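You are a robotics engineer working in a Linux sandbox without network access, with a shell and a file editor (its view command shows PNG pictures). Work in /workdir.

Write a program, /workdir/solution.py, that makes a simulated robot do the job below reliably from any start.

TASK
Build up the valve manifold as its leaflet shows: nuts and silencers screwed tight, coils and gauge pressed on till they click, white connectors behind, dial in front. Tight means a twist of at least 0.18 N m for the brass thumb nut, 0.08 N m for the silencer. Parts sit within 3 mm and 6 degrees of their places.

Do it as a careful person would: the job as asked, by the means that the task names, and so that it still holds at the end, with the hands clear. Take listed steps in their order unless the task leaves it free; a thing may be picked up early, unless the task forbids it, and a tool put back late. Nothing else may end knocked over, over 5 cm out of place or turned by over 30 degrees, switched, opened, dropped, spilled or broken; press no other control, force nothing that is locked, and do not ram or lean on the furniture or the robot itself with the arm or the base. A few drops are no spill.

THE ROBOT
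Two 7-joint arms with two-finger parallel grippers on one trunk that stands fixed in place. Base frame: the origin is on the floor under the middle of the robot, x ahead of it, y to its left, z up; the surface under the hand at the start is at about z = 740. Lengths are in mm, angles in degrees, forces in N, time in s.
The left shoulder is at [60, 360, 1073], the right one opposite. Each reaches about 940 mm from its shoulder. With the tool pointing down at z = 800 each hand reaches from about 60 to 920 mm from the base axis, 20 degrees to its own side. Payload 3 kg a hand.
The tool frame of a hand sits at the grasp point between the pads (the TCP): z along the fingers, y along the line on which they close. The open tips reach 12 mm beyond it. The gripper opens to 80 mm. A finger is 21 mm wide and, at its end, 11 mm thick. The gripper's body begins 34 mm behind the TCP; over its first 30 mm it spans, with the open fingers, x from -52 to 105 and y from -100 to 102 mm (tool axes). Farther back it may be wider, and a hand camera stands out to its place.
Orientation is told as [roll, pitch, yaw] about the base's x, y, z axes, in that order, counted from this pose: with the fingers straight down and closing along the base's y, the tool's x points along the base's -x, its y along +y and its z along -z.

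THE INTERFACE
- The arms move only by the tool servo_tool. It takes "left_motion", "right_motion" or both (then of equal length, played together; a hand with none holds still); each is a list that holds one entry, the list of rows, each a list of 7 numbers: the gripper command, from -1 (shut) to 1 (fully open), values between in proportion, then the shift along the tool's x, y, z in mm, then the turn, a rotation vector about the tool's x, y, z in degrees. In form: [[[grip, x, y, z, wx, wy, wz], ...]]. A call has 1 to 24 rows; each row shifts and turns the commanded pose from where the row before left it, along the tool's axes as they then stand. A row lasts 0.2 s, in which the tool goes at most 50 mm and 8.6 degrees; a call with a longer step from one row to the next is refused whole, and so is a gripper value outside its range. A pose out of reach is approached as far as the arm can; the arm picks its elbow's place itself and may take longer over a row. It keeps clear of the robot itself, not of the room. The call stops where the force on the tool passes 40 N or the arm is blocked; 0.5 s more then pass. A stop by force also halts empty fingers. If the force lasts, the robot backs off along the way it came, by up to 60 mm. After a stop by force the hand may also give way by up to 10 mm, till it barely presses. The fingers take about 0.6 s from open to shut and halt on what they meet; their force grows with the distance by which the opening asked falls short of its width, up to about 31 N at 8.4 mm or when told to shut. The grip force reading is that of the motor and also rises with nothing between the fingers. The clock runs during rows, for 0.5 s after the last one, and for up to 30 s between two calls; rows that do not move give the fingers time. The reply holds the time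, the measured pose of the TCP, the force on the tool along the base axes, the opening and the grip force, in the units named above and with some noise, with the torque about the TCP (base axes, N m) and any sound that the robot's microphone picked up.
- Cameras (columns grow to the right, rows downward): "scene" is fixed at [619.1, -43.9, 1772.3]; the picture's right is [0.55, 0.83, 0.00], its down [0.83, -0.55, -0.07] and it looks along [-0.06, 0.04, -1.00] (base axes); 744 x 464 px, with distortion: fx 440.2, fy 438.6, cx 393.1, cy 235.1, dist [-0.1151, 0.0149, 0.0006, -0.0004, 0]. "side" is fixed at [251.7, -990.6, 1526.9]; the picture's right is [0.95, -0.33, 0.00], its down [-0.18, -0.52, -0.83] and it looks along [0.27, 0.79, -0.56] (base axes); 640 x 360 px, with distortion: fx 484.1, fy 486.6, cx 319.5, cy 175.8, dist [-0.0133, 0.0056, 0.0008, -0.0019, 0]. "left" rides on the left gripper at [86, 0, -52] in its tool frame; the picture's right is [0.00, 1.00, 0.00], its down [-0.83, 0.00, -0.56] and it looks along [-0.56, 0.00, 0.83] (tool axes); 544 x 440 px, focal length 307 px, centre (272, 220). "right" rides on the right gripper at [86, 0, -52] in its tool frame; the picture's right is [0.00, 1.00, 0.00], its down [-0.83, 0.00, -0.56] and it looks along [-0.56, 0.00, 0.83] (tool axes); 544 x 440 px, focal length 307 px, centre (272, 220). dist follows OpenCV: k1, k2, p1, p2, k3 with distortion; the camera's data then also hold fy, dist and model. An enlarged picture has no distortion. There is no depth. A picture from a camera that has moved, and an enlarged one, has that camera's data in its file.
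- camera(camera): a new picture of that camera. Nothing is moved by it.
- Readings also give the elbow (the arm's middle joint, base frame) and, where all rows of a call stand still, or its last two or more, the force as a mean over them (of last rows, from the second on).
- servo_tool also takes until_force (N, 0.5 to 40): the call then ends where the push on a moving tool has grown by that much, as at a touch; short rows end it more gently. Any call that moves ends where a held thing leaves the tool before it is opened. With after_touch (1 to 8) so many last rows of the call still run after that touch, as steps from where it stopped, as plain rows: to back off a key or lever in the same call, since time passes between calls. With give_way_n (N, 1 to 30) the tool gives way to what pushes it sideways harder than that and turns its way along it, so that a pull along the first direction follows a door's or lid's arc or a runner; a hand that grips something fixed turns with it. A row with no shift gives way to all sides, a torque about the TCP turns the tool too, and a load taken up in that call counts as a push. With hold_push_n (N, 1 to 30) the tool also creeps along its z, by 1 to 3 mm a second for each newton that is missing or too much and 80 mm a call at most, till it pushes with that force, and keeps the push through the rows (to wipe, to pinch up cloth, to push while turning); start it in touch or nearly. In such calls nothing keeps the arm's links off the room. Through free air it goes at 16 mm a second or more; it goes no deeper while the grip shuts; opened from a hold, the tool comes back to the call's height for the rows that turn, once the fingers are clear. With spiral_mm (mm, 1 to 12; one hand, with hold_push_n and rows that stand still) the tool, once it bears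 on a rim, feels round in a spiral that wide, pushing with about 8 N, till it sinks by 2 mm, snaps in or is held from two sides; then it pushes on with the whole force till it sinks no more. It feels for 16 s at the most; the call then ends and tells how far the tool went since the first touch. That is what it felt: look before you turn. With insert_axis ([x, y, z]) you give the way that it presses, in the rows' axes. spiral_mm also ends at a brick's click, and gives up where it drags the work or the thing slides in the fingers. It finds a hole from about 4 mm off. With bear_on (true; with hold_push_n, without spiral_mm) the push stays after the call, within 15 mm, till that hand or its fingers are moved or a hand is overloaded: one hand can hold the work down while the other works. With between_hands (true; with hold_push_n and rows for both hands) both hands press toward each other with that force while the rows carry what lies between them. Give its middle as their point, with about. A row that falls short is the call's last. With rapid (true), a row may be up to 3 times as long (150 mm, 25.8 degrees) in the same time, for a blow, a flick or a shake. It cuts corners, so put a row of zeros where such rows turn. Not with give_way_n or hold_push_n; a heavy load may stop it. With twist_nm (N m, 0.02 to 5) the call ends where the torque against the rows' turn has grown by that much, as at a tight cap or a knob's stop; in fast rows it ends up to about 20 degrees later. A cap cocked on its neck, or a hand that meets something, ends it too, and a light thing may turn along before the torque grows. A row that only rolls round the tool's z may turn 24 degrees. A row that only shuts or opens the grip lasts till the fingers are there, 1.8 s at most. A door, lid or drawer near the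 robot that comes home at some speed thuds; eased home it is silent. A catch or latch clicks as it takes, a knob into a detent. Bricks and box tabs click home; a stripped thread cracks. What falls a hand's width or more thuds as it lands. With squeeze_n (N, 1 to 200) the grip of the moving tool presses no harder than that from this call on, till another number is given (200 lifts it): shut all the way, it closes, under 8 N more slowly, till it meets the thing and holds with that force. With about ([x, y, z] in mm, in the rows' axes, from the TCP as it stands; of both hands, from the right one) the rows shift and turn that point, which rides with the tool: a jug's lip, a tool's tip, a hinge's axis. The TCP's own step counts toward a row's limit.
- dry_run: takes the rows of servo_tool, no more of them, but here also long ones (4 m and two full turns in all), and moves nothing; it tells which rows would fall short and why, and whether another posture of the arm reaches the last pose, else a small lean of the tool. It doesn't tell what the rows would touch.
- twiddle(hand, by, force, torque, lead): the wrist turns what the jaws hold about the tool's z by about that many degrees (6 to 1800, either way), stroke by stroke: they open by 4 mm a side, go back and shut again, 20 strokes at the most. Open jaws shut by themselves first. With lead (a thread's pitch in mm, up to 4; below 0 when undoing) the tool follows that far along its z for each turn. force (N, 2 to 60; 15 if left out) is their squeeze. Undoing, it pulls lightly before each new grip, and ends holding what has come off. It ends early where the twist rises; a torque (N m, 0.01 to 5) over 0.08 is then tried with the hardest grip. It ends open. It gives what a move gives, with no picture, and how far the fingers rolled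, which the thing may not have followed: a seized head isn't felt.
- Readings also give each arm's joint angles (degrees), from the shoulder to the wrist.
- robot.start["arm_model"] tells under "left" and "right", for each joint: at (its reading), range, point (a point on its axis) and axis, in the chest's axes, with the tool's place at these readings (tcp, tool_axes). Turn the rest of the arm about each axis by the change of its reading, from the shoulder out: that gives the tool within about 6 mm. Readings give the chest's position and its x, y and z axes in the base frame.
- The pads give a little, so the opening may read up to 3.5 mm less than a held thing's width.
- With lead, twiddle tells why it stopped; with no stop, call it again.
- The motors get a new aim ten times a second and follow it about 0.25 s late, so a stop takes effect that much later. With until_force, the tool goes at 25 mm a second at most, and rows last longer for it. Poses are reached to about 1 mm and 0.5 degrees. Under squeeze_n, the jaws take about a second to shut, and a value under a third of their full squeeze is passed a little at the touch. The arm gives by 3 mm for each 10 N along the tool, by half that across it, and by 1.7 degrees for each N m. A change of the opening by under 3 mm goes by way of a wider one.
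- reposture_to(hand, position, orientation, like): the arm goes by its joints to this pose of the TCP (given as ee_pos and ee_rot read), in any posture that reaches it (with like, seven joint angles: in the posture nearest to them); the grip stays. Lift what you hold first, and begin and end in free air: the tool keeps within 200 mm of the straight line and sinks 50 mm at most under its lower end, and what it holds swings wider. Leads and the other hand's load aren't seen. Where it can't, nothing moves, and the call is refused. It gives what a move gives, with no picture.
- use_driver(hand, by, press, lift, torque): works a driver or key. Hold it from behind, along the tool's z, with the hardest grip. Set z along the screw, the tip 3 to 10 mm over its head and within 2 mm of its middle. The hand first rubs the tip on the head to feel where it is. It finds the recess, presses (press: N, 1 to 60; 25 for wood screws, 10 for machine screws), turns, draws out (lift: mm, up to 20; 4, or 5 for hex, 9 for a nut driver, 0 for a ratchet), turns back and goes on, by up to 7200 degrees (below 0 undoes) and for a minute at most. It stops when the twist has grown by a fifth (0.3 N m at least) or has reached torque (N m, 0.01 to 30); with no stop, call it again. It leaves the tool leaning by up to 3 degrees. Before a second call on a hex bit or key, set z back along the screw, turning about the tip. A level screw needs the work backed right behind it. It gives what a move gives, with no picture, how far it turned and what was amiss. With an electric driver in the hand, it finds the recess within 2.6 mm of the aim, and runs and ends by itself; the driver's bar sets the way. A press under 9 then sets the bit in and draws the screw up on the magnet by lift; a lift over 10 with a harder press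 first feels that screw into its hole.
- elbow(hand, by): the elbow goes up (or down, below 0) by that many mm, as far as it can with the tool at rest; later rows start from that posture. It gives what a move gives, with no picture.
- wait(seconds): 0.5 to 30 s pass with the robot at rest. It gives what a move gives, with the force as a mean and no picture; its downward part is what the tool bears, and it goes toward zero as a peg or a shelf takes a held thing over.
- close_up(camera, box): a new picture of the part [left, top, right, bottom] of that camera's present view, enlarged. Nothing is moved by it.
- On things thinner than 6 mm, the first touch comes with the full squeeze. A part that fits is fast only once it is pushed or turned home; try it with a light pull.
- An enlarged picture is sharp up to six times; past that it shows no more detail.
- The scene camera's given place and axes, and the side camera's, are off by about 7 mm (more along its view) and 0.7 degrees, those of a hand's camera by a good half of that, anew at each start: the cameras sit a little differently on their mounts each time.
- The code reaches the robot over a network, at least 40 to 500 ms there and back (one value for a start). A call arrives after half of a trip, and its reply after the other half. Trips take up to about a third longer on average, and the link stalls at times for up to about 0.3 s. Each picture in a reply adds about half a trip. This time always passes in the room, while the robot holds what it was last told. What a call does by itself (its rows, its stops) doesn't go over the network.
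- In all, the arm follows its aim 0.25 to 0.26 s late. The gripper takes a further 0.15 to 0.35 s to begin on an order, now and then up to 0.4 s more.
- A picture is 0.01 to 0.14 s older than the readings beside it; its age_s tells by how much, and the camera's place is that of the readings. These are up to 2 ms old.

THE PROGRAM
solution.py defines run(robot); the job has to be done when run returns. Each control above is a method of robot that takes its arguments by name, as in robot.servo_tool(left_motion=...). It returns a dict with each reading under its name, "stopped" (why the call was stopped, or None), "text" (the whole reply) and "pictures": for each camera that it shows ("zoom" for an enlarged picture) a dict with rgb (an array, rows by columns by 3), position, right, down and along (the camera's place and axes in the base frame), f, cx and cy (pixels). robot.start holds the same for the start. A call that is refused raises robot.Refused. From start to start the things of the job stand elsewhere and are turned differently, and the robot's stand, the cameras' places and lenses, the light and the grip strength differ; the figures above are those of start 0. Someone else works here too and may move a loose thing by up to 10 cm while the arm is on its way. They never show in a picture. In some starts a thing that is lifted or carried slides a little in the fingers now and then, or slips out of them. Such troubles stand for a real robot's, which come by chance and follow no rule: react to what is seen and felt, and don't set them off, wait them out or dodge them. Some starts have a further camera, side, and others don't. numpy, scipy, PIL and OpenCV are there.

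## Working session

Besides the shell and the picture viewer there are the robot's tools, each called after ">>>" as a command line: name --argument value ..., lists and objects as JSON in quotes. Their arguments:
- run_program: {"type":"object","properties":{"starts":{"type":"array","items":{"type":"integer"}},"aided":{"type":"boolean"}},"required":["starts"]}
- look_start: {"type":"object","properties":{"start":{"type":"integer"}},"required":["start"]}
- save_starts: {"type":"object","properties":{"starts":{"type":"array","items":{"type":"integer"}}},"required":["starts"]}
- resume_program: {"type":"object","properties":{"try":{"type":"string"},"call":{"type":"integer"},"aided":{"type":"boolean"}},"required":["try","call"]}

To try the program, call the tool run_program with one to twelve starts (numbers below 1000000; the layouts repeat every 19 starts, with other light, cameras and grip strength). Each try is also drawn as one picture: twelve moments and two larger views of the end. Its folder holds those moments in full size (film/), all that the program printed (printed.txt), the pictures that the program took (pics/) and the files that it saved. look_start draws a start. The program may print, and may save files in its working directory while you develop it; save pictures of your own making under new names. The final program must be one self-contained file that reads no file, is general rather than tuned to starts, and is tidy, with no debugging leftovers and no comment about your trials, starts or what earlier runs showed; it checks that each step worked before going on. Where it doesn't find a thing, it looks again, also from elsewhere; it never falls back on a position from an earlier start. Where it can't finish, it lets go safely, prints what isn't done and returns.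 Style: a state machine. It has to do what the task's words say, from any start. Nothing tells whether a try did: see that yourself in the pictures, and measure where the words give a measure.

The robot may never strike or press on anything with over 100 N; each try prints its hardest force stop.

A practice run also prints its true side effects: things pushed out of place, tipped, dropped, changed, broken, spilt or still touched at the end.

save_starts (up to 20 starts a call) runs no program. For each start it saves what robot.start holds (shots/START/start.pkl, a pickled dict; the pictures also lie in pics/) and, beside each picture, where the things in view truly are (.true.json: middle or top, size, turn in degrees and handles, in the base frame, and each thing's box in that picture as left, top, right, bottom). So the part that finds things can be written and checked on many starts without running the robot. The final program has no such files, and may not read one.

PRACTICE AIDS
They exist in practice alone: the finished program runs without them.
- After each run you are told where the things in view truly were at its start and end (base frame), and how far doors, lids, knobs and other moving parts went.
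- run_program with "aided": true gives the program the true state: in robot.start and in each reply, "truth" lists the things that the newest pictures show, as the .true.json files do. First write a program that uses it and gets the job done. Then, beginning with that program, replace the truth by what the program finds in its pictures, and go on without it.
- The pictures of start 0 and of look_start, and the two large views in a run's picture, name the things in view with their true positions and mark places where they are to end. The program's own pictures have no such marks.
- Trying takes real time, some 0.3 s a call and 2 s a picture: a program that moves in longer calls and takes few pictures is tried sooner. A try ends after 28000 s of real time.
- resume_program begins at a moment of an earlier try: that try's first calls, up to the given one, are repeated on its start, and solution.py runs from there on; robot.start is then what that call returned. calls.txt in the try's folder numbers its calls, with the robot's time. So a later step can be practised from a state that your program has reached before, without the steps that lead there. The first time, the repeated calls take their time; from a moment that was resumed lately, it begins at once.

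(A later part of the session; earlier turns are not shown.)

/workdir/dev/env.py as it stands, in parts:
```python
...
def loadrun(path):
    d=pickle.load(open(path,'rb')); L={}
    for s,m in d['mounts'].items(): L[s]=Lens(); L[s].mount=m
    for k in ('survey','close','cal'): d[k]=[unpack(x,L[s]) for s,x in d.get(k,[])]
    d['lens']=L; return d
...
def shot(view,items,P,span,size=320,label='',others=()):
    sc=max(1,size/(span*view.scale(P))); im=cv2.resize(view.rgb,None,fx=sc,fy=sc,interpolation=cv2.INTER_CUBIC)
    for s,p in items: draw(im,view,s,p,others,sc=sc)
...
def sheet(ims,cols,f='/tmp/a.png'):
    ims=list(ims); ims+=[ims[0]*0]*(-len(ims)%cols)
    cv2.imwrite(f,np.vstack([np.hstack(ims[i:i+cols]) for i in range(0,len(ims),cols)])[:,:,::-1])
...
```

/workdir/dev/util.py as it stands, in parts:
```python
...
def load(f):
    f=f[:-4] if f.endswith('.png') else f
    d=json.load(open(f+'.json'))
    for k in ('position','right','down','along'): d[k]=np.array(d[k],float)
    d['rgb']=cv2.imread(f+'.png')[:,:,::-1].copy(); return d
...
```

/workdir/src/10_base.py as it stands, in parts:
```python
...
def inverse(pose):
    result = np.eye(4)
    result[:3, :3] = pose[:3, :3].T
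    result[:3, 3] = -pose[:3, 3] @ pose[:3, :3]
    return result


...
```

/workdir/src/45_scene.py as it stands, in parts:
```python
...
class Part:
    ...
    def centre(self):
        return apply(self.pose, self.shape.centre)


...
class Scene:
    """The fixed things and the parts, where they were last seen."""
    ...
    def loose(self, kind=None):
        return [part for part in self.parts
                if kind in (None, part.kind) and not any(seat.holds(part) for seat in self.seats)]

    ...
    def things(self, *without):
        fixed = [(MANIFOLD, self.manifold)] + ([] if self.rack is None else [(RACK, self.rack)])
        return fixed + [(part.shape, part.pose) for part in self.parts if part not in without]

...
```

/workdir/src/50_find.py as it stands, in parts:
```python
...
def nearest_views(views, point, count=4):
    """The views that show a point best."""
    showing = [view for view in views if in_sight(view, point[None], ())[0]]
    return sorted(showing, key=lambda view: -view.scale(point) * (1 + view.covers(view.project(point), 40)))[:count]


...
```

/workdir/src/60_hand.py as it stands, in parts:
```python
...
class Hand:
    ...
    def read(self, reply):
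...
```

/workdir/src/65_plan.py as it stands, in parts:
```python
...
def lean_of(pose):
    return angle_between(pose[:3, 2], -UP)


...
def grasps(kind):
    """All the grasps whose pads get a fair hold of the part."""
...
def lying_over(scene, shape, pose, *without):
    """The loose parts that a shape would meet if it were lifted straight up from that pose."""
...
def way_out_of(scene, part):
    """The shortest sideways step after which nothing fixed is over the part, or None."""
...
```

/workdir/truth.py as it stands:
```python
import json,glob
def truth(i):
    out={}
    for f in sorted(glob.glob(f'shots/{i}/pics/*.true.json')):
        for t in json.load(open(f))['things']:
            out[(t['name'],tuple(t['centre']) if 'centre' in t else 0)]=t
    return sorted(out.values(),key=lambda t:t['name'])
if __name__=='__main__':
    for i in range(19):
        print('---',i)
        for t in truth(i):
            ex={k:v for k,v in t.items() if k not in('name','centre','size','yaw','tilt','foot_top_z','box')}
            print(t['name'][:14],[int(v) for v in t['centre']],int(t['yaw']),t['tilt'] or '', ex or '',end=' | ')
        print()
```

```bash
            if mover is hand or distance(mover.aim, pose) > 10:
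                self.hand = mover
                self.back_off()
                mover.grip = mover.grip if grip is None else grip
                mover.move(*route(self.scene, mover, pose), step=25 if len(mover.load) else 40)

    def back_off(self):
        """Takes the hand up from among the parts: an empty one first along its fingers."""
        hand = self.hand
        if distance(hand.raised(hand.aim), hand.aim) > 6:
            hand.feel(shift(z=25) @ hand.aim if len(hand.load) else hand.aim @ shift(z=-BACK), 12, 5)
            hand.move(hand.raised(hand.aim), step=20)

    def come_down(self, hand, pose, opening):
        """Brings the fingers along their z to just before a pose among the parts."""
        back, near = pose @ shift(z=-BACK), pose @ shift(z=-7)
        self.go(hand, hand.raised(back), opening)
        if not hand.can_follow([back, pose]):
            raise Trouble(f"the {hand.side} hand can't take that pose")
        hand.move(back, step=15)
        hand.settle(back, 0.8)
        if hand.feel(near, 4, 5):
            raise Trouble("the fingers met something on their way down")
        hand.settle(near, 0.7)

    def observe(self, hand, pose, comes_first):
        """Corrects the scene from two pictures of the part: from the given pose and from another side."""
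        part = self.part
        self.focus = part.centre
        aside = viewpoint(self.scene, hand, apply(part.pose, part.shape.skin[::7]), self.scene.things(part), [pose], 200)
        views = []
        for place in (pose, aside) if comes_first else (aside, pose):
            self.go(hand, place, WIDE_OPEN)
            views.append(hand.look(part.centre, 2 * part.shape.radius + 60))
        review(self.scene, views, part)
        if part not in self.scene.parts:
            raise Trouble(f"the {part.kind} is not where it was expected")

    def count_setback(self):
        """Tells whether there have been too many of them over the present seat."""
        self.setbacks[self.seat] += 1
        return self.setbacks[self.seat] > MOST_SETBACKS

    # ------------------------------------------------------------ finding things

    def locate(self):
        for aside, hand in itertools.product((0, 220), self.hands):
            middle = vec(630, aside * hand.outward, TABLE_Z + MANIFOLD_HEIGHT)
            self.go(hand, hand.facing(middle, 330, tool_down(0, 12)))
            score, manifold = match_manifold(hand.look(), shift(*middle), (130, 200), np.arange(-20, 20.1, 1.5))
            if score > 3:
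                self.scene = Scene(manifold)
                return self.calibrate
        raise Trouble("the manifold is not in sight")

    def calibrate(self):
        """Measures the manifold, and on its ports how the hands' cameras are mounted."""
        manifold, sightings = self.scene.manifold, []
        for hand in self.hands:
            middle, known = manifold[:3, 3], len(sightings)
            for yaw, pitch, away, aside in PORT_LOOKS:
                pose = hand.raised(hand.facing(middle + (0, aside * hand.outward, 0), away, tool_down(yaw * hand.outward, pitch)))
                if hand.reaches(pose):
                    self.go(hand, pose)
                    view = hand.look(middle, 150)
                    ports = port_pixels(view, match_manifold(view, manifold, (20, 20), np.arange(-3, 3.1))[1])
                    sightings += [(view, ports)] * (len(ports) >= 6)
            if len(sightings) < known + 3:
                raise Trouble("the manifold's ports don't show")
            manifold, misfit = adjust(sightings, manifold)
            if misfit > 0.4:
                raise Trouble("the pictures of the manifold disagree")
        self.scene, self.is_calibrated = Scene(manifold), True
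        return self.survey

    def survey(self):
        """Looks over the whole bench; each later time from other places."""
        scene, views = self.scene, []
        for hand in sorted(self.hands, key=lambda hand: hand is not self.hand):
            for x, y, pitch in BENCH_LOOKS:
                change = RANDOM.uniform(-1, 1, 3) * (40, 50, 45) * (self.surveys > 0)
                place = apply(scene.manifold, (x + change[0], y * hand.outward + change[1], 218))
                pose = placed(tool_down(change[2], pitch), place)
                while not is_clear(scene, hand, pose, 20) and pose[0, 3] > 400:
                    pose = shift(-10) @ pose
                self.go(hand, pose, WIDE_OPEN)
                views.append(hand.look())
            hand.lens.gain = colour_gain(views[-len(BENCH_LOOKS)], scene.manifold)
        leaflet = find_leaflet(scene.manifold, views)
        scene.leaflet = scene.leaflet if leaflet is None else leaflet
        take_stock(scene, views)
        self.surveys += 1
        return self.choose

    def search(self):
        """Looks from three sides at the place where something went amiss."""
        focus, self.focus = vec(*self.focus[:2], TABLE_Z + 10), None
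        hand = min(self.hands, key=lambda hand: np.linalg.norm(hand.shoulder - focus) - 80 * (hand is self.hand))
        around = focus + plane_grid(*[np.arange(-90, 91, 30)] * 2).reshape(-1, 3)
        views = []
        for _ in range(3):
            self.go(hand, viewpoint(self.scene, hand, around, (), [view.tool for view in views], 240), WIDE_OPEN)
            views.append(hand.look())
        take_stock(self.scene, views)
        return self.choose

    # ------------------------------------------------------------ moving a part

    def choose(self):
        """Picks the leaflet's first open step, and the way to go about it."""
        scene, self.plan = self.scene, None
        self.seat = next(iter(scene.open_seats()), None)
        if self.seat is None:
            return self.inspect
        if self.count_setback():
            return self.finish
        self.part = scene.occupant(self.seat)
        if self.part:
            return self.start_screwing if self.seat.torque else self.press
        if self.seat.kind == "coil":
            armatures = [apply(part.pose, (ARMATURE_X, 0, 24)) for part in scene.parts if part.kind.endswith("valve")]
            self.seat.pose[:2, 3] = min(armatures, key=lambda point: np.linalg.norm(point - self.seat.pose[:3, 3]))[:2]
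        parts = scene.loose(self.seat.kind)
        if not parts:
            return self.survey
        self.plan = next_plan(scene, self.hands, self.seat)
        if self.plan is None:
            self.focus = parts[self.setbacks[self.seat] % len(parts)].centre
            return self.search
        return self.approach

    def approach(self):
        """Measures the part from close by, and fits the grasp to that."""
        hand, self.part = self.plan.hand, self.plan.part
        self.observe(hand, hand.raised(self.plan.pick @ shift(z=-BACK)), False)
        self.plan = best_plan(self.scene, [hand], self.part, [self.plan.seat], self.plan.cost + 4)
        return self.grasp if self.plan else self.choose

    def grasp(self):
        plan, hand = self.plan, self.plan.hand
        self.come_down(hand, plan.pick, plan.grasp.opening)
        hand.feel(plan.pick @ shift(z=0.8), 3, 1.5)
        if apply(inverse(plan.pick), hand.pose[:3, 3])[2] < -2.5:
            raise Trouble(f"the fingers did not get round the {plan.part.kind}")
        hand.set_grip(0, squeeze_n=200)
        if not hand.holds(plan.grasp.width):
            raise Trouble(f"the fingers missed the {plan.part.kind}")
        miss = inverse(hand.pose) @ plan.pick
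        self.held = shift(miss[0, 3], 0, miss[2, 3]) @ turn(y=rotation_vector(miss)[1]) @ inverse(plan.grasp.pose)
        self.scene.parts.remove(plan.part)
        return self.carry

    def carry(self):
        plan, hand = self.plan, self.plan.hand
        hand.load, self.attempts = apply(self.held, plan.part.shape.corners), 0
        for step in (plan.way_out + UP, 12 * UP):
            if hand.feel(shift(*step) @ hand.aim, 10, 3):
                self.held = None
                raise Trouble(f"the {plan.part.kind} did not come along")
        self.go(hand, hand.raised(plan.target @ inverse(self.held)))
        return self.line_up

    def line_up(self):
        """Brings the part over its seat, and sees there how it sits in the fingers."""
        plan, hand, shape = self.plan, self.plan.hand, self.plan.part.shape
        self.attempts += 1
        above = shift(z=plan.seat.entry + 8) @ plan.target @ inverse(self.held)
        if hand.feel(above, 4, 5):
            hand.feel(shift(z=12) @ hand.aim, 8, 4)
        if not hand.holds(plan.grasp.width):
            raise Trouble(f"the {plan.part.kind} slipped")
        view = hand.look(apply(hand.pose @ self.held, shape.centre), 2 * shape.radius + 30)
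        seen = fit_held(shape, view.tool @ self.held, view, plan.grasp.contact)
        if seen.agreement < 0.6 * shape.least_agreement or self.attempts > 3:
            raise Trouble(f"the {plan.part.kind} can't be lined up")
        self.held = inverse(view.tool) @ seen.pose
        goal = shift(z=plan.seat.drop + 2.5) @ plan.target @ inverse(self.held)
        cloud = self.scene.cloud(plan.target[:3, 3])
        if twist(goal, above) > 5 and hand_cost(self.scene, hand, goal, cloud, plan.grasp.width, plan.grasp.width) == math.inf:
            raise Trouble(f"the {plan.part.kind} has turned too far in the fingers")
        return self.insert

    def insert(self):
        plan, hand, seat = self.plan, self.plan.hand, self.plan.seat
        goal = plan.target @ inverse(self.held)

        def is_in():
            return seat.height(hand.pose @ self.held) < seat.caught

        hand.sounds = ""
        for nudge in [(0, 0)] + GASKET_NUDGES * (seat.kind == "gasket"):
            entry = shift(*nudge, seat.entry) @ goal
            hand.feel(entry, 4, 4)
            hand.settle(entry)
            hand.feel(shift(*nudge, -1.5) @ goal, 4, 1.5)
            if is_in():
                break
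        if not is_in() and seat.kind != "gasket":
            hand.spiral(3.5)
        if not is_in():
            return self.line_up
        if seat.clicks:
            hand.feel(shift(z=-CLICK_FORCE / 2) @ hand.aim, CLICK_FORCE, 1)
        seat.is_fast = seat.clicks and self.has_clicked()
        return self.release

    def release(self):
        plan, hand = self.plan, self.plan.hand
        plan.part.pose = plan.target
        if plan.seat.torque:
            plan.part.pose = shift(z=plan.seat.drop) @ plan.target
        hand.set_grip(plan.grasp.width + RELEASE)
        hand.load, self.held = NO_LOAD, None
        self.scene.parts.append(plan.part)
        return self.check

    def check(self):
        """Sees where the part has come to rest."""
        self.back_off()
        self.observe(self.hand, self.hand.aim, True)
        return self.choose

    # ------------------------------------------------------------ fastening

    def has_clicked(self):
        return bool(re.search("snap|click", self.hand.sounds))

    def press(self):
        """Presses a part home with the shut fingertips."""
        top = apply(self.part.pose, self.part.shape.corners)[:, 2].max()
        position = vec(*self.part.pose[:2, 3], top + TIP)
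        hand, first, last = free_yaws(self.scene, self.hands, self.part, shift(z=-3)[:3, 3] + position, 0, 0)
        pose = placed(tool_down(np.clip(0, last, first)), position)
        self.come_down(hand, pose, 0)
        hand.sounds = ""
        hand.feel(shift(z=-25) @ pose, 32, 1)
        self.seat.is_fast = self.has_clicked()
        return self.check

    def start_screwing(self):
        width, height = TURNING_HOLDS[self.seat.kind]
        position = apply(self.seat.pose, (0, 0, height))
        hand, *yaws = free_yaws(self.scene, self.hands, self.part, position, width, width + 6)
        self.stroke_ends, self.strokes, hand.sounds = yaws, 0, ""
        pose = placed(tool_down(yaws[0]), position)
        self.come_down(hand, pose, width + 6)
        if hand.feel(pose, 4, 2):
            raise Trouble(f"the fingers did not get round the {self.seat.kind}")
        return self.stroke

    def unwind(self):
        """Opens the fingers and rolls them back to the start of a stroke."""
        hand, (width, height) = self.hand, TURNING_HOLDS[self.seat.kind]
        hand.set_grip(width + 6)
        hand.roll(hand.lean_and_roll(hand.pose)[1] - self.stroke_ends[0])
        hand.settle(placed(tool_down(self.stroke_ends[0]), apply(self.seat.pose, (0, 0, height))), 0.6)

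    def take_hold(self, squeeze):
        self.hand.set_grip(0, squeeze_n=squeeze)
        if not self.hand.holds(TURNING_HOLDS[self.seat.kind][0]):
            raise Trouble(f"the fingers missed the {self.seat.kind}")

    def stroke(self):
        """Runs the part down its thread with a light grip, till it meets its seat."""
        sweep = self.stroke_ends[0] - self.stroke_ends[1]
        self.strokes += 1
        if self.strokes * sweep > 3600:
            raise Trouble(f"the {self.seat.kind} does not come home")
        self.unwind()
        self.take_hold(12)
        return self.tighten if self.hand.roll(sweep, twist_nm=0.08) else self.stroke

    def tighten(self):
        """Turns on in small steps with a firm grip till the twist is enough."""
        hand, seat = self.hand, self.seat
        self.unwind()
        idle = hand.mean_torque()
        self.take_hold(200)
        for _ in range(15):
            hand.roll(2)
            if hand.torque - idle > 0.6 * seat.torque and hand.mean_torque() - idle > seat.torque:
                seat.is_fast = True
                break
        if "crack" in hand.sounds:
            self.setbacks[seat] = MOST_SETBACKS
            raise Trouble(f"the thread of the {seat.kind} cracked")
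        if not seat.is_fast:
            return self.stroke
        hand.set_grip(hand.opening + 6)
        self.part.pose = seat.pose.copy()
        return self.check

    # ------------------------------------------------------------ setbacks and the end

    def recover(self):
        """Decides what to do after a step that failed."""
        if self.plan:
            self.scene.shunned.append(self.plan.pick)
        is_loaded, self.held = self.held is not None and self.hand.opening > 1, None
        if self.count_setback() and self.setbacks[self.seat] > MOST_SETBACKS + 3:
            return self.finish
        return self.put_back if is_loaded else self.let_go

    def put_back(self):
        self.go(self.hand, self.hand.raised(shift(z=30) @ self.plan.pick))
        return self.let_go

    def let_go(self):
        """Lowers what the hand may hold till it rests, opens the fingers and withdraws."""
        hand = self.hand
        if len(hand.load):
            self.focus = hand.pose[:3, 3]
            if hand.opening > 1:
                hand.feel(shift(z=TABLE_Z - hand.outline(hand.aim)[:, 2].min() - 3) @ hand.aim, 3, 3)
        if hand.grip == 0:
            hand.set_grip(hand.opening + 5)
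        hand.load = NO_LOAD
        self.back_off()
        if not self.is_calibrated:
            return self.locate
        return self.survey if self.focus is None else self.search

    def inspect(self):
        """Looks the finished work over once more."""
        for y in (100, 0, -130):
            points = apply(self.scene.manifold, plane_grid([-20, 20], [y - 50, y, y + 50], 30).reshape(-1, 3))
            views = []
            for _ in range(2):
                self.go(self.hand, viewpoint(self.scene, self.hand, points, (), [view.tool for view in views], 200))
                views.append(self.hand.look())
            review(self.scene, views)
        return self.choose if self.scene.open_seats() else self.finish

    def finish(self):
        for seat in self.scene.open_seats():
            place = apply(inverse(self.scene.manifold), seat.pose[:3, 3]).round()
            print(f"not done: the {seat.kind} at {place} on the manifold")
        if not self.scene.open_seats():
            print("the manifold is built up")
        self.go(self.hand, self.hand.park, WIDE_OPEN)


def run(robot):
    Job(robot).run()
E
sed -i 's/^import dataclasses/import collections\nimport dataclasses/' src/10_base.py
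cat > dev/hook.py <<'E'


# ---- development hook
import pickle, time, traceback
np.set_printoptions(precision=2, suppress=True, linewidth=200)
LOG=[]; VIEWS=[]; SNAPS=[]; CLOCK=[0.0]; JOB=[None]; TRUTH=[None]
def note(*a):
    LOG.append(f'{CLOCK[0]:6.1f} '+' '.join(str(x) for x in a))
    with open('log.txt','a') as f: f.write(LOG[-1]+'\n')
def pp(p): return f'{p[:3,3]} r{rotation_vector(p).round(1)}'
def rel(p): return pp(inverse(JOB[0].scene.manifold)@p)
_read=Hand.read
def read(s,r):
    _read(s,r); CLOCK[0]=r['t']; s.force=np.array(r[s.side+'_ft_force']); s.squeeze=r[s.side+'_gripper_force']; s.joints=r[s.side+'_joint angles']
    x=[l for l in r['text'].split('\n') if l.strip() and not l.startswith(('left_','right_','chest','t:','left joints','right joints'))]
    if x and r['t']>0: note('      text',x)
    if r.get('stopped'): note('      stop',s.side,r['stopped'][:70],s.force)
Hand.read=read
_look=Hand.look
def look(s,*a):
    v=_look(s,*a); v.n=len(VIEWS)
    VIEWS.append(dict(side=s.side,tool=v.tool,opening=v.opening,focal=v.focal,size=v.size,centre=v.centre,jpg=cv2.imencode('.jpg',v.rgb[:,:,::-1],[1,96,cv2.IMWRITE_JPEG_SAMPLING_FACTOR,cv2.IMWRITE_JPEG_SAMPLING_FACTOR_444])[1],t=CLOCK[0],truth=TRUTH[0],drift=v.tool[:3,3]-s.pose[:3,3]))
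    return v
Hand.look=look
def wrap(cls,name,after):
    f=getattr(cls,name)
    def g(s,*a,**k):
        r=f(s,*a,**k); after(s,r,*a,**k); return r
    setattr(cls,name,g)
def after_feel(s,r,goal,force,step):
    if r or force in(3,CLICK_FORCE) or force>25 or step==1.5: note('    feel',force,r,'miss',s.pose[:3,3]-goal[:3,3],'F',s.force,'w',s.opening)
wrap(Hand,'feel',after_feel)
wrap(Hand,'set_grip',lambda s,r,o,**k: note('    grip',round(o,1),k,'->',s.opening,s.squeeze,s.force) if o==0 else 0)
wrap(Hand,'spiral',lambda s,r,o: note('    spiral',rel(s.pose@JOB[0].held),s.force))
wrap(Hand,'mean_torque',lambda s,r: note('    torque',round(r,3)))
wrap(Hand,'roll',lambda s,r,a,**k: note('    roll',round(a,1),r,'yaw',round(s.lean_and_roll(s.pose)[1],1),'T',s.torque,s.force) if a>0 else 0)
def snap(tag,views,**k):
    sc=JOB[0].scene; SNAPS.append(dict(tag=tag,t=CLOCK[0],views=[v.n for v in views],parts=[(p.kind,p.pose.copy()) for p in sc.parts],rack=sc.rack,leaflet=sc.leaflet,fast=[q.is_fast for q in sc.seats],**k))
_review=review
def review(scene,views,subject=None):
    before={p:p.pose for p in scene.parts}; snap('review',views,subject=None if subject is None else scene.parts.index(subject)); t=time.process_time()
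    _review(scene,views,subject)
    for p,q in before.items():
        if p is subject or p not in scene.parts or distance(p.pose,q)>1.5 or twist(p.pose,q)>5:
            note('   ','SUBJ' if p is subject else 'also',p.kind,'GONE' if p not in scene.parts else '',rel(p.pose),'d',apply(p.pose,p.shape.centre)-apply(q,p.shape.centre),round(twist(p.pose,q),1),'a',round(Fit(p.shape,p.pose,views,scene.things(p)).agreement,2),'v',[v.n for v in views])
    snap('reviewed',views,subject=None if subject is None else (subject.kind,subject.pose))
_stock=take_stock
def take_stock(scene,views):
    before=list(scene.parts); t=time.process_time(); _stock(scene,views); snap('stock',views)
    for p in scene.parts:
        if p not in before: note('    found',p.kind,p.centre.round(1),'tilt',round(angle_between(p.pose[:3,2],UP)),'yaw',round(heading(p.pose[:3,0])))
    note('    stock',len(scene.parts),'rack',scene.rack is not None,'leaflet',rel(scene.leaflet),'cpu',round(time.process_time()-t),'v',[v.n for v in views])
_held=fit_held
def fit_held(shape,pose,view,contact):
    r=_held(shape,pose,view,contact); snap('held',[view],kind=JOB[0].part.kind,before=pose,after=r.pose,contact=contact)
    note('    held d',apply(r.pose,shape.centre)-apply(pose,shape.centre),'r',rotation_vector(r.pose@inverse(pose)).round(1),'a',round(r.agreement,2),'v',view.n); return r
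_adjust=adjust
def adjust(s,f):
    r=_adjust(s,f); note('    adjust',len(s),pp(r[0]),round(r[1],3)); return r
_match=match_manifold
def match_manifold(v,f,reach,y):
    r=_match(v,f,reach,y)
    if reach[0]>50: note('    match',round(float(r[0]),2))
    return r
class Spy:
    def __init__(s,r): s.r=r; s.start=r.start; s.Refused=r.Refused
    def __getattr__(s,a):
        def f(**k):
            r=getattr(s.r,a)(**k)
            if 'truth' in r: TRUTH[0]=r['truth']
            if a=='dry_run' and 'short' in r['text']: note('      dry',r['text'][:300])
            return r
        return f
def save():
    j=JOB[0]; pickle.dump(dict(frame=j.scene.manifold,mounts={h.side:h.lens.mount for h in j.hands},gains={h.side:h.lens.gain for h in j.hands},shoulders={h.side:h.shoulder for h in j.hands},views=VIEWS,snaps=SNAPS),open('data.pkl','wb'))
def jrun(self):
    state=self.locate; JOB[0]=self; t0=time.time()
    while state:
        try:
            name=state.__name__; t=time.process_time()
            if name not in('stroke',): note(name)
            state=state()
            if name in('choose','approach') and self.plan:
                p=self.plan; note('  ',self.scene.seats.index(self.seat),p.part.kind,p.hand.side,'cost',round(p.cost,1),'w',p.grasp.width,p.grasp.opening,'G',pp(p.grasp.pose),'lean',round(lean_of(p.pick)),round(lean_of(p.target@p.grasp.pose)),'' if p.seat is self.seat else 'ASIDE '+rel(p.seat.pose),'out',p.way_out if p.way_out.any() else '','cpu',round(time.process_time()-t,1))
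            if name=='insert': note('    at',pp(inverse(self.plan.target)@self.hand.pose@self.held),self.hand.sounds)
            if name=='start_screwing': note('    span',self.hand.side,np.round(self.stroke_ends))
            if name=='choose': save(); STOP(self)
        except (Trouble,self.robot.Refused) as trouble:
            note('TROUBLE',name,trouble); print(f'{CLOCK[0]:.0f} {name}: {trouble}')
            state=None if state==self.finish else self.recover
    note('END real',round(time.time()-t0))
Job.run=jrun
def STOP(job): pass
def run(robot):
    try: Job(Spy(robot)).run()
    except Exception: note('CRASH',traceback.format_exc()); print(traceback.format_exc()[-600:])
    finally: save()
E
cat > dev/build.sh <<'E'
#!/bin/sh
cd /workdir; cat src/*.py dev/hook.py "$@" > solution.py; python -m py_compile solution.py && python -m pyflakes solution.py 2>/dev/null | head
E
chmod +x dev/build.sh; dev/build.sh
cat > dev/env.py <<'E'
import pickle,time,glob,json,os,sys
for f in sorted(glob.glob('/workdir/src/*.py')): exec(compile(open(f).read(),f,'exec'))
np.set_printoptions(precision=2,suppress=True,linewidth=200)
def pp(p): return f'{p[:3,3]} r{rotation_vector(p).round(1)}'
def unpack(d,lens):
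    v=View.__new__(View); v.__dict__.update(d); v.lens=lens; v.maps={}
    if 'jpg' in d: v.rgb=cv2.imdecode(d['jpg'],1)[:,:,::-1].copy()
    v.size=vec(*v.rgb.shape[1::-1]); return v
def loadrun(path):
    d=pickle.load(open(path,'rb')); L={}
    for s,m in d['mounts'].items(): L[s]=Lens(); L[s].mount=m
    for k in ('survey','close','cal'): d[k]=[unpack(x,L[s]) for s,x in d.get(k,[])]
    d['lens']=L; return d
class FakeHand(Hand):
    def __init__(s,side,shoulder=None,lens=None):
        s.side=side; s.outward=1 if side=='left' else -1; s.shoulder=vec(60,360*s.outward,1073) if shoulder is None else shoulder
        s.balls=BODY_BALLS*(1,s.outward,1); s.load=NO_LOAD; s.lens=lens or Lens(); s.aim=s.park=placed(tool_down(),(450,400*s.outward,1000))
class Run:
    def __init__(s,name):
        s.d=d=pickle.load(open(f'/workdir/runs/{name}/data.pkl','rb')); s.L={}
        for k,m in d['mounts'].items(): s.L[k]=Lens(); s.L[k].mount=m; s.L[k].gain=d['gains'][k]
        s.F=d['frame']; s.snaps=d['snaps']; s.hands=[FakeHand(k,d['shoulders'][k],s.L[k]) for k in('right','left')]; s.cache={}
    def view(s,n):
        if n not in s.cache: x=s.d['views'][n]; s.cache[n]=unpack(x,s.L[x['side']])
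        return s.cache[n]
    def snap(s,n,tag=None): return [x for x in s.snaps if n in x['views'] and tag in(None,x['tag'])][-1]
    def scene(s,x):
        sc=Scene(s.F); sc.rack=x['rack']; sc.leaflet=x['leaflet']; sc.parts=[Part(k,p) for k,p in x['parts']]
        for q,f in zip(sc.seats,x['fast']): q.is_fast=f
        return sc
def draw(im,view,shape,pose,others=(),col=None,sc=1):
    e=Edges(shape,pose,view,others,1.2)
    if not e.count: return
    uv=(view.project(apply(pose,shape.points[e.index]))+.5)*sc-.5
    for (u,v),s in zip(uv,e.support()):
        cv2.circle(im,(int(u*16),int(v*16)),14,col or ((0,255,0) if s>.3 else (255,0,255)),-1,cv2.LINE_AA,4)
def crop(im,view,P,span,size=320,sc=1):
    u,v=view.project(P)*sc; r=span/2*view.scale(P)*sc; k=size/2/r
    return cv2.warpAffine(im,np.array([[k,0,size/2-u*k],[0,k,size/2-v*k]]),(size,size),flags=cv2.INTER_CUBIC)
def shot(view,items,P,span,size=320,label='',others=()):
    sc=max(1,size/(span*view.scale(P))); im=cv2.resize(view.rgb,None,fx=sc,fy=sc,interpolation=cv2.INTER_CUBIC)
    for s,p in items: draw(im,view,s,p,others,sc=sc)
    im=np.ascontiguousarray(crop(im,view,P,span,size,sc)[::-1,::-1]); cv2.putText(im,label,(3,13),0,.45,(255,255,0),1); return im
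def sheet(ims,cols,f='/tmp/a.png'):
    ims=list(ims); ims+=[ims[0]*0]*(-len(ims)%cols)
    cv2.imwrite(f,np.vstack([np.hstack(ims[i:i+cols]) for i in range(0,len(ims),cols)])[:,:,::-1])
KIND={'valve gasket':'gasket','blanking block':'block','clamp bar':'bar','solenoid coil':'coil','brass thumb nut':'nut'}
def truepose(t):
    k=KIND.get(t['name'],t['name']); s=SHAPES[k]
    return k,shift(*t['centre'])@turn(z=t.get('yaw',-90)+90)@shift(*-s.centre)
E
cat > dev/t_plan.py <<'E'
exec(open('/workdir/dev/env.py').read())
H=[FakeHand('right'),FakeHand('left')]
for st in map(int,sys.argv[1:]):
    fn=f'/tmp/scene{st}.pkl'
    d=loadrun(f'/workdir/runs/008_start{st}/data.pkl'); F=d['frame']; V=d['survey']; sc=Scene(F)
    if not os.path.exists(fn):
        for L in d['lens'].values(): L.gain=colour_gain([v for v in V if v.lens is L][0],F)
        t0=time.time(); sc.leaflet=find_leaflet(F,V); take_stock(sc,V); print('stock',len(sc.parts),time.time()-t0)
        pickle.dump((sc.leaflet,sc.rack,[(p.kind,p.pose) for p in sc.parts]),open(fn,'wb'))
    sc.leaflet,sc.rack,P=pickle.load(open(fn,'rb')); sc.parts=[Part(*p) for p in P]
    for i in range(25):
        o=sc.open_seats()
        if not o: break
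        seat=o[0]; t0=time.time()
        if sc.occupant(seat):
            if seat.torque: w,h=TURNING_HOLDS[seat.kind]; x=free_yaws(sc,H,sc.occupant(seat),apply(seat.pose,(0,0,h)),w,w+6); print('   span',x[0].side,round(x[1]-x[2]))
            seat.is_fast=True; continue
        p=next_plan(sc,H,seat)
        if not p: print('NO PLAN',seat.kind); break
        t1=time.time(); h=p.hand; B=h.raised(p.pick@shift(z=-BACK)); A=viewpoint(sc,h,apply(p.part.pose,p.part.shape.skin[::7]),sc.things(p.part),[B],200)
        h.aim=h.park; n=len(route(sc,h,A)); h.aim=A; n2=len(route(sc,h,B)); h.load=apply(inverse(p.grasp.pose),p.part.shape.corners); h.aim=h.raised(p.pick); n3=len(route(sc,h,h.raised(p.target@p.grasp.pose))); h.load=NO_LOAD
        print(st,p.part.kind,h.side,'cost',round(p.cost,1),'w',p.grasp.width,p.grasp.opening,'G',pp(p.grasp.pose),'lean',round(lean_of(p.pick)),round(lean_of(p.target@p.grasp.pose)),'' if p.seat is seat else 'ASIDE '+pp(inverse(F)@p.seat.pose),p.way_out if p.way_out.any() else '',n,n2,n3,'cpu',round(t1-t0,1),round(time.time()-t1,1))
        p.part.pose=p.target
E
(python dev/t_plan.py 1 5 > /tmp/p1.txt 2>&1 &  python dev/t_plan.py 14 11 > /tmp/p2.txt 2>&1; wait); cat /tmp/p1.txt /tmp/p2.txt
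```

```text
stock 17 45.122008323669434
1 gasket left cost 1.0 w 56 66 G [-0.  9. 12.] r[-127.3  127.3    0. ] lean 0 0   1 1 1 cpu 4.3 0.1
1 gasket right cost 1.0 w 56 66 G [-0.    3.58 11.77] r[-123.4 -123.4   -8.1] lean 7 8   1 1 1 cpu 3.0 0.1
1 gasket left cost 1.3 w 56 66 G [-0.  5. 12.] r[-127.3  127.3    0. ] lean 0 0   1 1 1 cpu 1.6 0.1
1 gasket left cost 3.1 w 20 30 G [23.  0. 12.] r[  0. 180.   0.] lean 0 0   1 1 1 cpu 3.2 0.2
1 blue valve right cost 2.3 w 20 30 G [-0.  0. 24.] r[  0. 180.   0.] lean 0 0   1 1 1 cpu 3.7 0.1
1 yellow valve right cost 0.9 w 20 30 G [-4.   0.  27.5] r[  0. 180.   0.] lean 0 0   1 1 1 cpu 2.3 0.1
1 block right cost 1.0 w 56 66 G [ 0.    5.5  15.77] r[123.4 123.4  -8.1] lean 6 7   1 1 1 cpu 3.1 0.1
1 red valve right cost 12.7 w 20 24 G [-29.21   0.    27.91] r[170.4   0.   57.9] lean 38 38   1 3 1 cpu 5.4 0.1
1 bar left cost 11.0 w 18 28 G [ 0.   78.03 15.31] r[119.3 119.3 -15.7] lean 15 15   1 1 1 cpu 11.3 0.2
1 nut left cost 0.0 w 25.4 35.4 G [-0.   0.  14.5] r[  0. 180.   0.] lean 0 0   1 1 1 cpu 3.3 0.1
   span left 280
1 nut right cost 0.6 w 25.4 35.4 G [-0.  0. 18.] r[  0. 180.   0.] lean 0 0   1 1 1 cpu 1.2 0.1
   span right 280
1 coil right cost 0.2 w 22 32 G [ 4.  0. 19.] r[  0. 180.   0.] lean 0 0   1 1 1 cpu 1.4 0.1
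1 coil right cost 1.3 w 22 32 G [-0.  0. 24.] r[  0. 180.   0.] lean 0 0   1 1 1 cpu 2.6 0.2
1 coil right cost 0.9 w 22 32 G [ 4.  0. 19.] r[  0. 180.   0.] lean 0 0   1 1 1 cpu 0.6 0.1
1 gauge left cost 1.0 w 40 50 G [ 5.31  0.   35.57] r[  0.  172.5   0. ] lean 8 8   1 1 1 cpu 1.3 0.1
1 silencer right cost 0.2 w 21.8 31.8 G [-0.  0. 28.] r[180.   0.   0.] lean 0 0   1 1 1 cpu 3.2 0.1
   span right 120
1 silencer right cost 0.9 w 21.8 31.8 G [-1.15  0.   26.31] r[178.5   0.   23.5] lean 15 15   1 1 1 cpu 2.4 0.1
   span right 280
stock 17 58.09197473526001
5 gasket left cost 2.2 w 20 30 G [-0.  0. 12.] r[  0. 180.   0.] lean 0 0   1 1 1 cpu 7.6 0.1
5 gasket right cost 2.6 w 20 30 G [24.42  0.   11.77] r[  -0.  -172.5   -0. ] lean 8 7   1 1 1 cpu 5.8 0.1
5 gasket left cost 3.1 w 56 66 G [ 0.    6.42 11.77] r[123.4 123.4  -8.1] lean 7 7   1 1 1 cpu 3.5 0.1
NO PLAN gasket
stock 17 36.42522954940796
14 gasket left cost 1.9 w 56 66 G [-0.  9. 12.] r[-127.3  127.3    0. ] lean 0 0   1 1 1 cpu 3.1 0.1
14 gasket left cost 1.7 w 56 66 G [-0.  5. 12.] r[-127.3 -127.3   -0. ] lean 0 0   1 1 1 cpu 1.7 0.1
14 bar right cost 3.0 w 18 28 G [ 0.    1.35 14.27] r[123.4 123.4  -8.1] lean 8 7 ASIDE [  18.   -279.    -32.51] r[ 0.  0. 90.]  1 1 1 cpu 4.1 0.1
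14 gasket left cost 1.0 w 56 66 G [-0. -0. 12.] r[-127.3  127.3    0. ] lean 0 0   1 1 1 cpu 1.3 0.1
NO PLAN gasket
stock 17 65.65551519393921
11 gasket left cost 1.6 w 56 66 G [-0.  9. 12.] r[-127.3  127.3    0. ] lean 0 0   1 1 1 cpu 4.4 0.1
11 gasket left cost 2.3 w 56 66 G [-0.  5. 12.] r[-127.3  127.3    0. ] lean 0 0   1 1 1 cpu 5.4 0.2
11 gasket left cost 2.5 w 20 30 G [23.  0. 12.] r[180.   0.   0.] lean 2 0   1 1 1 cpu 4.2 0.1
11 gasket left cost 2.4 w 20 30 G [19.42  0.   11.77] r[  -0.  -172.5   -0. ] lean 6 7   1 1 1 cpu 2.2 0.1
11 blue valve right cost 2.2 w 20 30 G [ 4.25  0.   25.27] r[  0.  172.5   0. ] lean 8 8   1 1 1 cpu 3.6 0.1
11 yellow valve right cost 0.7 w 20 30 G [-4.  0. 24.] r[  0. 180.   0.] lean 0 0   1 1 1 cpu 2.4 0.1
11 block left cost 1.6 w 56 66 G [-0. -5. 19.] r[-127.3 -127.3   -0. ] lean 0 0   1 1 1 cpu 10.0 0.1
11 red valve right cost 0.8 w 20 30 G [ 7.75  0.   25.27] r[  -0.  -172.5   -0. ] lean 8 7   1 1 1 cpu 4.0 0.1
11 bar left cost 2.1 w 18 28 G [-0. 22. 15.] r[-127.3  127.3    0. ] lean 0 0   1 1 1 cpu 1.3 0.2
11 nut left cost 0.3 w 25.4 35.4 G [-0.   0.  14.5] r[180.   0.   0.] lean 0 0   1 1 1 cpu 3.5 0.2
   span left 280
11 nut right cost 0.0 w 25.4 35.4 G [-0.  0. 18.] r[  0. 180.   0.] lean 4 0   1 1 1 cpu 0.8 0.1
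   span right 280
11 coil right cost 0.4 w 22 32 G [ 4.  0. 19.] r[  0. 180.   0.] lean 0 0   1 1 1 cpu 1.6 0.1
11 coil right cost 1.5 w 22 32 G [-0.  0. 24.] r[  0. 180.   0.] lean 0 0   1 1 1 cpu 1.9 0.1
11 coil right cost 0.8 w 22 32 G [ 1.51  0.   21.31] r[  0. 165.   0.] lean 15 15   1 1 1 cpu 0.3 0.0
11 gauge left cost 2.7 w 40 50 G [ 4.31  0.   36.61] r[  0. 165.   0.] lean 16 15   1 1 1 cpu 1.2 0.0
11 silencer left cost 2.3 w 21.8 31.8 G [ 3.77  0.   25.1 ] r[-176.5   -0.    35.1] lean 23 22   1 1 1 cpu 5.1 0.0
   span right 110
11 silencer right cost 2.6 w 21.8 31.8 G [-3.77  0.   25.1 ] r[176.5   0.   35.1] lean 32 23   1 1 1 cpu 2.0 0.0
   span right 280
```

```bash
cd /workdir && cat > dev/t_g.py <<'E'
exec(open('/workdir/dev/env.py').read())
for k in ('gasket','bar'):
  for g in sorted(grasps(k),key=lambda g:g.cost):
    if lean_of(g.pose)<1 and g.opening-g.width>5: print(k,g.width,pp(g.pose),round(g.cost,2))
for st,idx in ((5,0),(14,0)):
    d=loadrun(f'/workdir/runs/008_start{st}/data.pkl'); F=d['frame']; V=d['survey']; sc=Scene(F)
    sc.leaflet,sc.rack,P=pickle.load(open(f'/tmp/scene{st}.pkl','rb')); sc.parts=[Part(*p) for p in P]
    g=max(sc.loose('gasket'),key=lambda p:p.centre[0]); print(pp(inverse(F)@g.pose),F[:3,3],way_out_of(sc,g),[p.kind for p in lying_over(sc,g.shape,g.pose,g)],pp(inverse(F)@sc.leaflet))
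    vs=[v for v in nearest_views(V+d['close'],g.centre,3)]
    globals().setdefault('ims',[]).extend(shot(v,sc.things(),g.centre,170,430) for v in vs)
sheet(ims,3)
E
python dev/t_g.py
```

```text
gasket 20 [-0.  0. 12.] r[  0. 180.   0.] 0.0
gasket 20 [-0.  0. 12.] r[180.   0.   0.] 0.0
gasket 20 [-0.   0.   8.5] r[  0. 180.   0.] 0.0
gasket 20 [-0.   0.   8.5] r[180.   0.   0.] 0.0
gasket 20 [-0.   0.  10.5] r[  0. 180.   0.] 0.0
gasket 20 [-0.   0.  10.5] r[180.   0.   0.] 0.0
gasket 20 [ 6.  0. 12.] r[  0. 180.   0.] 0.11
gasket 20 [ 6.  0. 12.] r[180.   0.   0.] 0.11
gasket 20 [ 6.   0.  10.5] r[  0. 180.   0.] 0.11
gasket 20 [ 6.   0.  10.5] r[180.   0.   0.] 0.11
gasket 20 [6.  0.  8.5] r[  0. 180.   0.] 0.11
gasket 20 [6.  0.  8.5] r[180.   0.   0.] 0.11
gasket 20 [12.  0. 12.] r[  0. 180.   0.] 0.44
gasket 20 [12.  0. 12.] r[180.   0.   0.] 0.44
gasket 20 [12.   0.  10.5] r[  0. 180.   0.] 0.44
gasket 20 [12.   0.  10.5] r[180.   0.   0.] 0.44
gasket 20 [12.   0.   8.5] r[  0. 180.   0.] 0.44
gasket 20 [12.   0.   8.5] r[180.   0.   0.] 0.44
gasket 56 [-0. -0. 12.] r[-127.3  127.3    0. ] 0.6
gasket 56 [-0. -0. 12.] r[-127.3 -127.3   -0. ] 0.6
gasket 56 [-0.  -0.  10.5] r[-127.3  127.3    0. ] 0.6
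gasket 56 [-0.  -0.  10.5] r[-127.3 -127.3   -0. ] 0.6
gasket 56 [-0.  -0.   8.5] r[-127.3  127.3    0. ] 0.6
gasket 56 [-0.  -0.   8.5] r[-127.3 -127.3   -0. ] 0.6
gasket 56 [-0.  5. 12.] r[-127.3  127.3    0. ] 0.62
gasket 56 [-0.  5. 12.] r[-127.3 -127.3   -0. ] 0.62
gasket 56 [-0.   5.  10.5] r[-127.3  127.3    0. ] 0.62
gasket 56 [-0.   5.  10.5] r[-127.3 -127.3   -0. ] 0.62
gasket 56 [-0.   5.   8.5] r[-127.3  127.3    0. ] 0.62
gasket 56 [-0.   5.   8.5] r[-127.3 -127.3   -0. ] 0.62
gasket 56 [-0.   9.  10.5] r[-127.3  127.3    0. ] 0.79
gasket 56 [-0.   9.  10.5] r[-127.3 -127.3   -0. ] 0.79
gasket 56 [-0.   9.   8.5] r[-127.3  127.3    0. ] 0.79
gasket 56 [-0.   9.   8.5] r[-127.3 -127.3   -0. ] 0.79
gasket 56 [-0.  9. 12.] r[-127.3  127.3    0. ] 0.79
gasket 56 [-0.  9. 12.] r[-127.3 -127.3   -0. ] 0.79
gasket 20 [18.  0. 12.] r[  0. 180.   0.] 1.0
gasket 20 [18.  0. 12.] r[180.   0.   0.] 1.0
gasket 20 [18.   0.  10.5] r[  0. 180.   0.] 1.0
gasket 20 [18.   0.  10.5] r[180.   0.   0.] 1.0
gasket 20 [18.   0.   8.5] r[  0. 180.   0.] 1.0
gasket 20 [18.   0.   8.5] r[180.   0.   0.] 1.0
gasket 20 [23.  0. 12.] r[  0. 180.   0.] 1.31
gasket 20 [23.  0. 12.] r[180.   0.   0.] 1.31
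gasket 20 [23.   0.  10.5] r[  0. 180.   0.] 1.31
gasket 20 [23.   0.  10.5] r[180.   0.   0.] 1.31
gasket 20 [23.   0.   8.5] r[  0. 180.   0.] 1.31
gasket 20 [23.   0.   8.5] r[180.   0.   0.] 1.31
bar 18 [-0. 16. 13.] r[-127.3 -127.3   -0. ] 0.79
bar 18 [-0. 16. 15.] r[-127.3 -127.3   -0. ] 0.87
bar 18 [-0. 22. 13.] r[-127.3 -127.3   -0. ] 1.49
bar 18 [-0. 22. 15.] r[-127.3  127.3    0. ] 1.57
bar 18 [-0. 22. 15.] r[-127.3 -127.3   -0. ] 1.57
bar 18 [-0. -0. 13.] r[-127.3  127.3    0. ] 2.0
bar 18 [-0. -0. 13.] r[-127.3 -127.3   -0. ] 2.0
bar 18 [-0. -0. 15.] r[-127.3  127.3    0. ] 2.08
bar 18 [-0. -0. 15.] r[-127.3 -127.3   -0. ] 2.08
bar 18 [-0.  8. 13.] r[-127.3  127.3    0. ] 2.2
bar 18 [-0.  8. 13.] r[-127.3 -127.3   -0. ] 2.2
bar 18 [-0.  8. 15.] r[-127.3  127.3    0. ] 2.27
bar 18 [-0.  8. 15.] r[-127.3 -127.3   -0. ] 2.27
bar 18 [-0. 30. 13.] r[-127.3  127.3    0. ] 2.78
bar 18 [-0. 30. 13.] r[-127.3 -127.3   -0. ] 2.78
bar 18 [-0. 16. 13.] r[-127.3  127.3    0. ] 2.79
bar 18 [-0. 30. 15.] r[-127.3  127.3    0. ] 2.86
bar 18 [-0. 30. 15.] r[-127.3 -127.3   -0. ] 2.86
bar 18 [-0. 16. 15.] r[-127.3  127.3    0. ] 2.87
bar 18 [-0. 22. 13.] r[-127.3  127.3    0. ] 3.49
bar 18 [-0. 45. 13.] r[-127.3  127.3    0. ] 5.0
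bar 18 [-0. 45. 13.] r[-127.3 -127.3   -0. ] 5.0
bar 18 [-0. 45. 15.] r[-127.3  127.3    0. ] 5.08
bar 18 [-0. 45. 15.] r[-127.3 -127.3   -0. ] 5.08
bar 18 [-0. 60. 13.] r[-127.3  127.3    0. ] 6.67
bar 18 [-0. 60. 13.] r[-127.3 -127.3   -0. ] 6.67
bar 18 [-0. 60. 15.] r[-127.3  127.3    0. ] 6.74
bar 18 [-0. 60. 15.] r[-127.3 -127.3   -0. ] 6.74
bar 18 [-0. 75. 13.] r[-127.3  127.3    0. ] 8.33
bar 18 [-0. 75. 13.] r[-127.3 -127.3   -0. ] 8.33
bar 18 [-0. 75. 15.] r[-127.3  127.3    0. ] 8.41
bar 18 [-0. 75. 15.] r[-127.3 -127.3   -0. ] 8.41
bar 18 [-0. 88. 13.] r[-127.3  127.3    0. ] 9.69
bar 18 [-0. 88. 13.] r[-127.3 -127.3   -0. ] 9.69
bar 18 [-0. 88. 15.] r[-127.3  127.3    0. ] 9.86
bar 18 [-0. 88. 15.] r[-127.3 -127.3   -0. ] 9.86
[206.65 131.54 -30.38] r[ -7.3   9.4 -81.2] [610.04 -98.15 772.53] [0. 0. 0.] [] [236.   0. -32.] r[-0. 18.  0.]
[188.13 109.51 -21.96] r[   6.5   21.5 -147.1] [659.93 -48.06 772.51] [0. 0. 0.] [] [234.   0. -32.] r[-0. 18. -0.]
```

View /tmp/a.png

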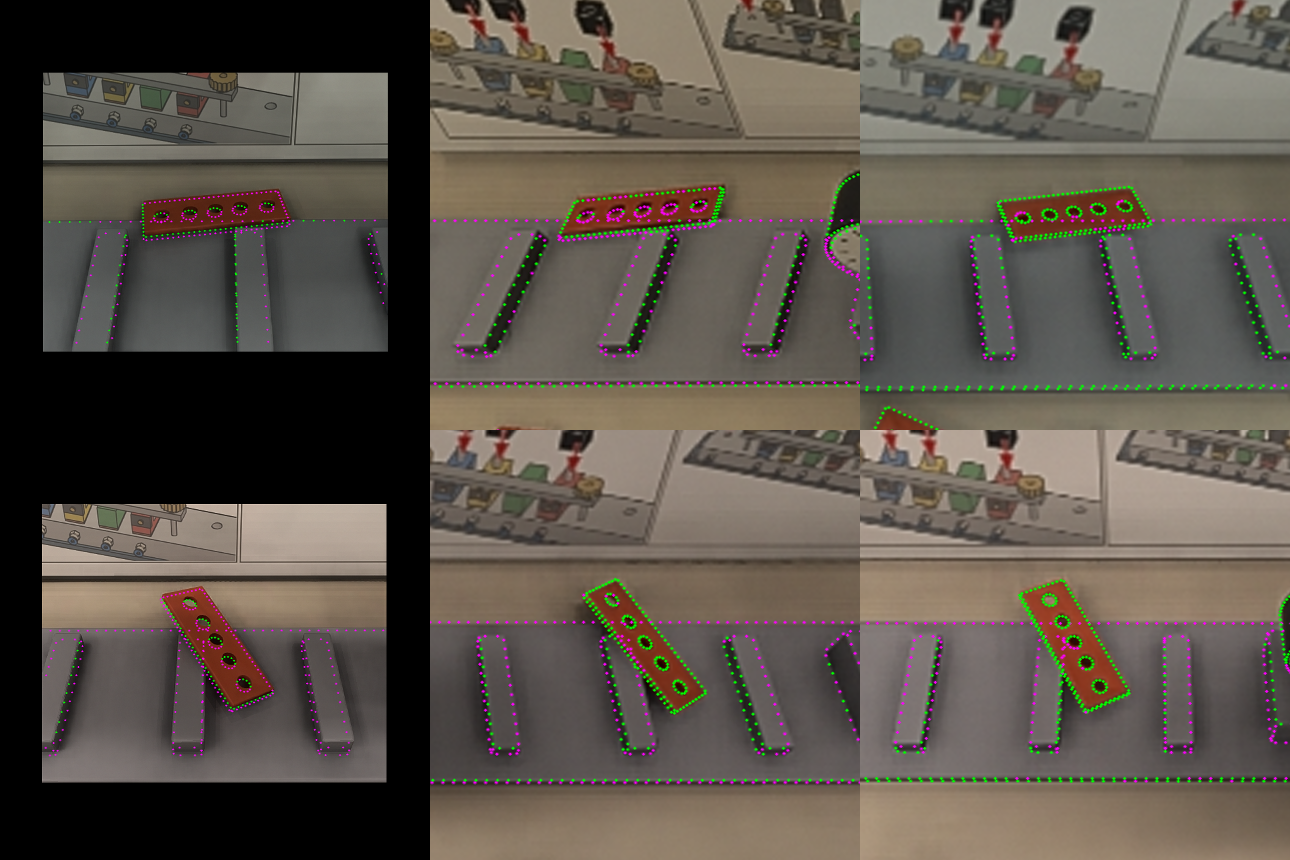

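```bash
cd /workdir && cat > dev/t_g.py <<'E'
exec(open('/workdir/dev/env.py').read())
ims=[]
for st,k in ((1,'bar'),(1,'red valve')):
    d=loadrun(f'/workdir/runs/008_start{st}/data.pkl'); F=d['frame']; V=d['survey']; sc=Scene(F)
    sc.leaflet,sc.rack,P=pickle.load(open(f'/tmp/scene{st}.pkl','rb')); sc.parts=[Part(*p) for p in P]
    g=sc.loose(k)[0]; print(pp(inverse(F)@g.pose),pp(inverse(F)@sc.rack),[p.kind for p in lying_over(sc,g.shape,g.pose,g)])
    vs=[v for v in nearest_views(V+d['close'],g.centre,3)]
    ims.extend(shot(v,sc.things(),g.centre,260 if k=='bar' else 150,430) for v in vs)
sheet(ims,3)
E
python dev/t_g.py; python - <<'E'
import truth
for i in range(19):
    T=truth.truth(i); s=[t for t in T if t['name']=='silencer']; b=[t for t in T if t['name']=='clamp bar']
    print(i,[ (t['centre'],t['yaw']) for t in b],[t['centre'] for t in s])
E
```

```text
[ 89.    15.46 -32.16] r[ -0.    0.  177.8] [169.92 -46.79 -12.22] r[ 0.1 -0.  -0.1] ['gasket']
[ 164.52 -166.95  -32.2 ] r[ 0.  -0.  -2.3] [169.92 -46.79 -12.22] r[ 0.1 -0.  -0.1] []
0 [([680.0, 23.0, 744.0], 75.0)] [[780.0, -45.0, 773.0], [780.0, -97.0, 773.0]]
1 [([699.0, 17.0, 744.0], -92.0)] [[780.0, -45.0, 773.0], [776.0, -134.0, 758.0]]
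2 [([719.0, 113.0, 744.0], 89.0)] [[780.0, -45.0, 773.0], [780.0, -97.0, 773.0]]
3 [([709.0, 209.0, 744.0], 89.0)] [[780.0, -45.0, 773.0], [780.0, -97.0, 773.0]]
4 [([702.0, 105.0, 744.0], -92.0)] [[781.0, -53.0, 773.0], [780.0, -105.0, 773.0]]
5 [([689.0, 84.0, 744.0], 96.0)] [[780.0, -145.0, 773.0], [820.0, -232.0, 751.0]]
6 [([746.0, 49.0, 744.0], 99.0)] [[830.0, -95.0, 773.0], [830.0, -147.0, 773.0]]
7 [([666.0, -34.0, 744.0], -89.0)] [[780.0, -145.0, 773.0], [780.0, -197.0, 773.0]]
8 [([678.0, 58.0, 744.0], -97.0)] [[784.0, -39.0, 773.0], [785.0, -91.0, 773.0]]
9 [([693.0, -52.0, 744.0], -97.0)] [[793.0, -115.0, 773.0], [793.0, -167.0, 773.0]]
10 [([677.0, 238.0, 744.0], 93.0)] [[788.0, 8.0, 773.0], [791.0, -44.0, 773.0]]
11 [([746.0, 160.0, 744.0], -90.0)] [[843.0, 30.0, 773.0], [844.0, -22.0, 773.0]]
12 [([679.0, 75.0, 744.0], -83.0)] [[763.0, -145.0, 773.0], [763.0, -197.0, 773.0]]
13 [([546.0, 18.0, 744.0], 90.0)] [[791.0, -92.0, 773.0], [791.0, -144.0, 773.0]]
14 [([595.0, 161.0, 746.0], 96.0)] [[830.0, -95.0, 773.0], [830.0, -147.0, 773.0]]
15 [([747.0, -7.0, 744.0], -84.0)] [[829.0, -143.0, 773.0], [830.0, -195.0, 773.0]]
16 [([544.0, -15.0, 744.0], 94.0)] [[780.0, -45.0, 773.0], [780.0, -97.0, 773.0]]
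17 [([683.0, 70.0, 746.0], -75.0)] [[788.0, -117.0, 773.0], [789.0, -169.0, 773.0]]
18 [([696.0, 128.0, 744.0], -89.0)] [[787.0, -32.0, 773.0], [786.0, -84.0, 773.0]]
```

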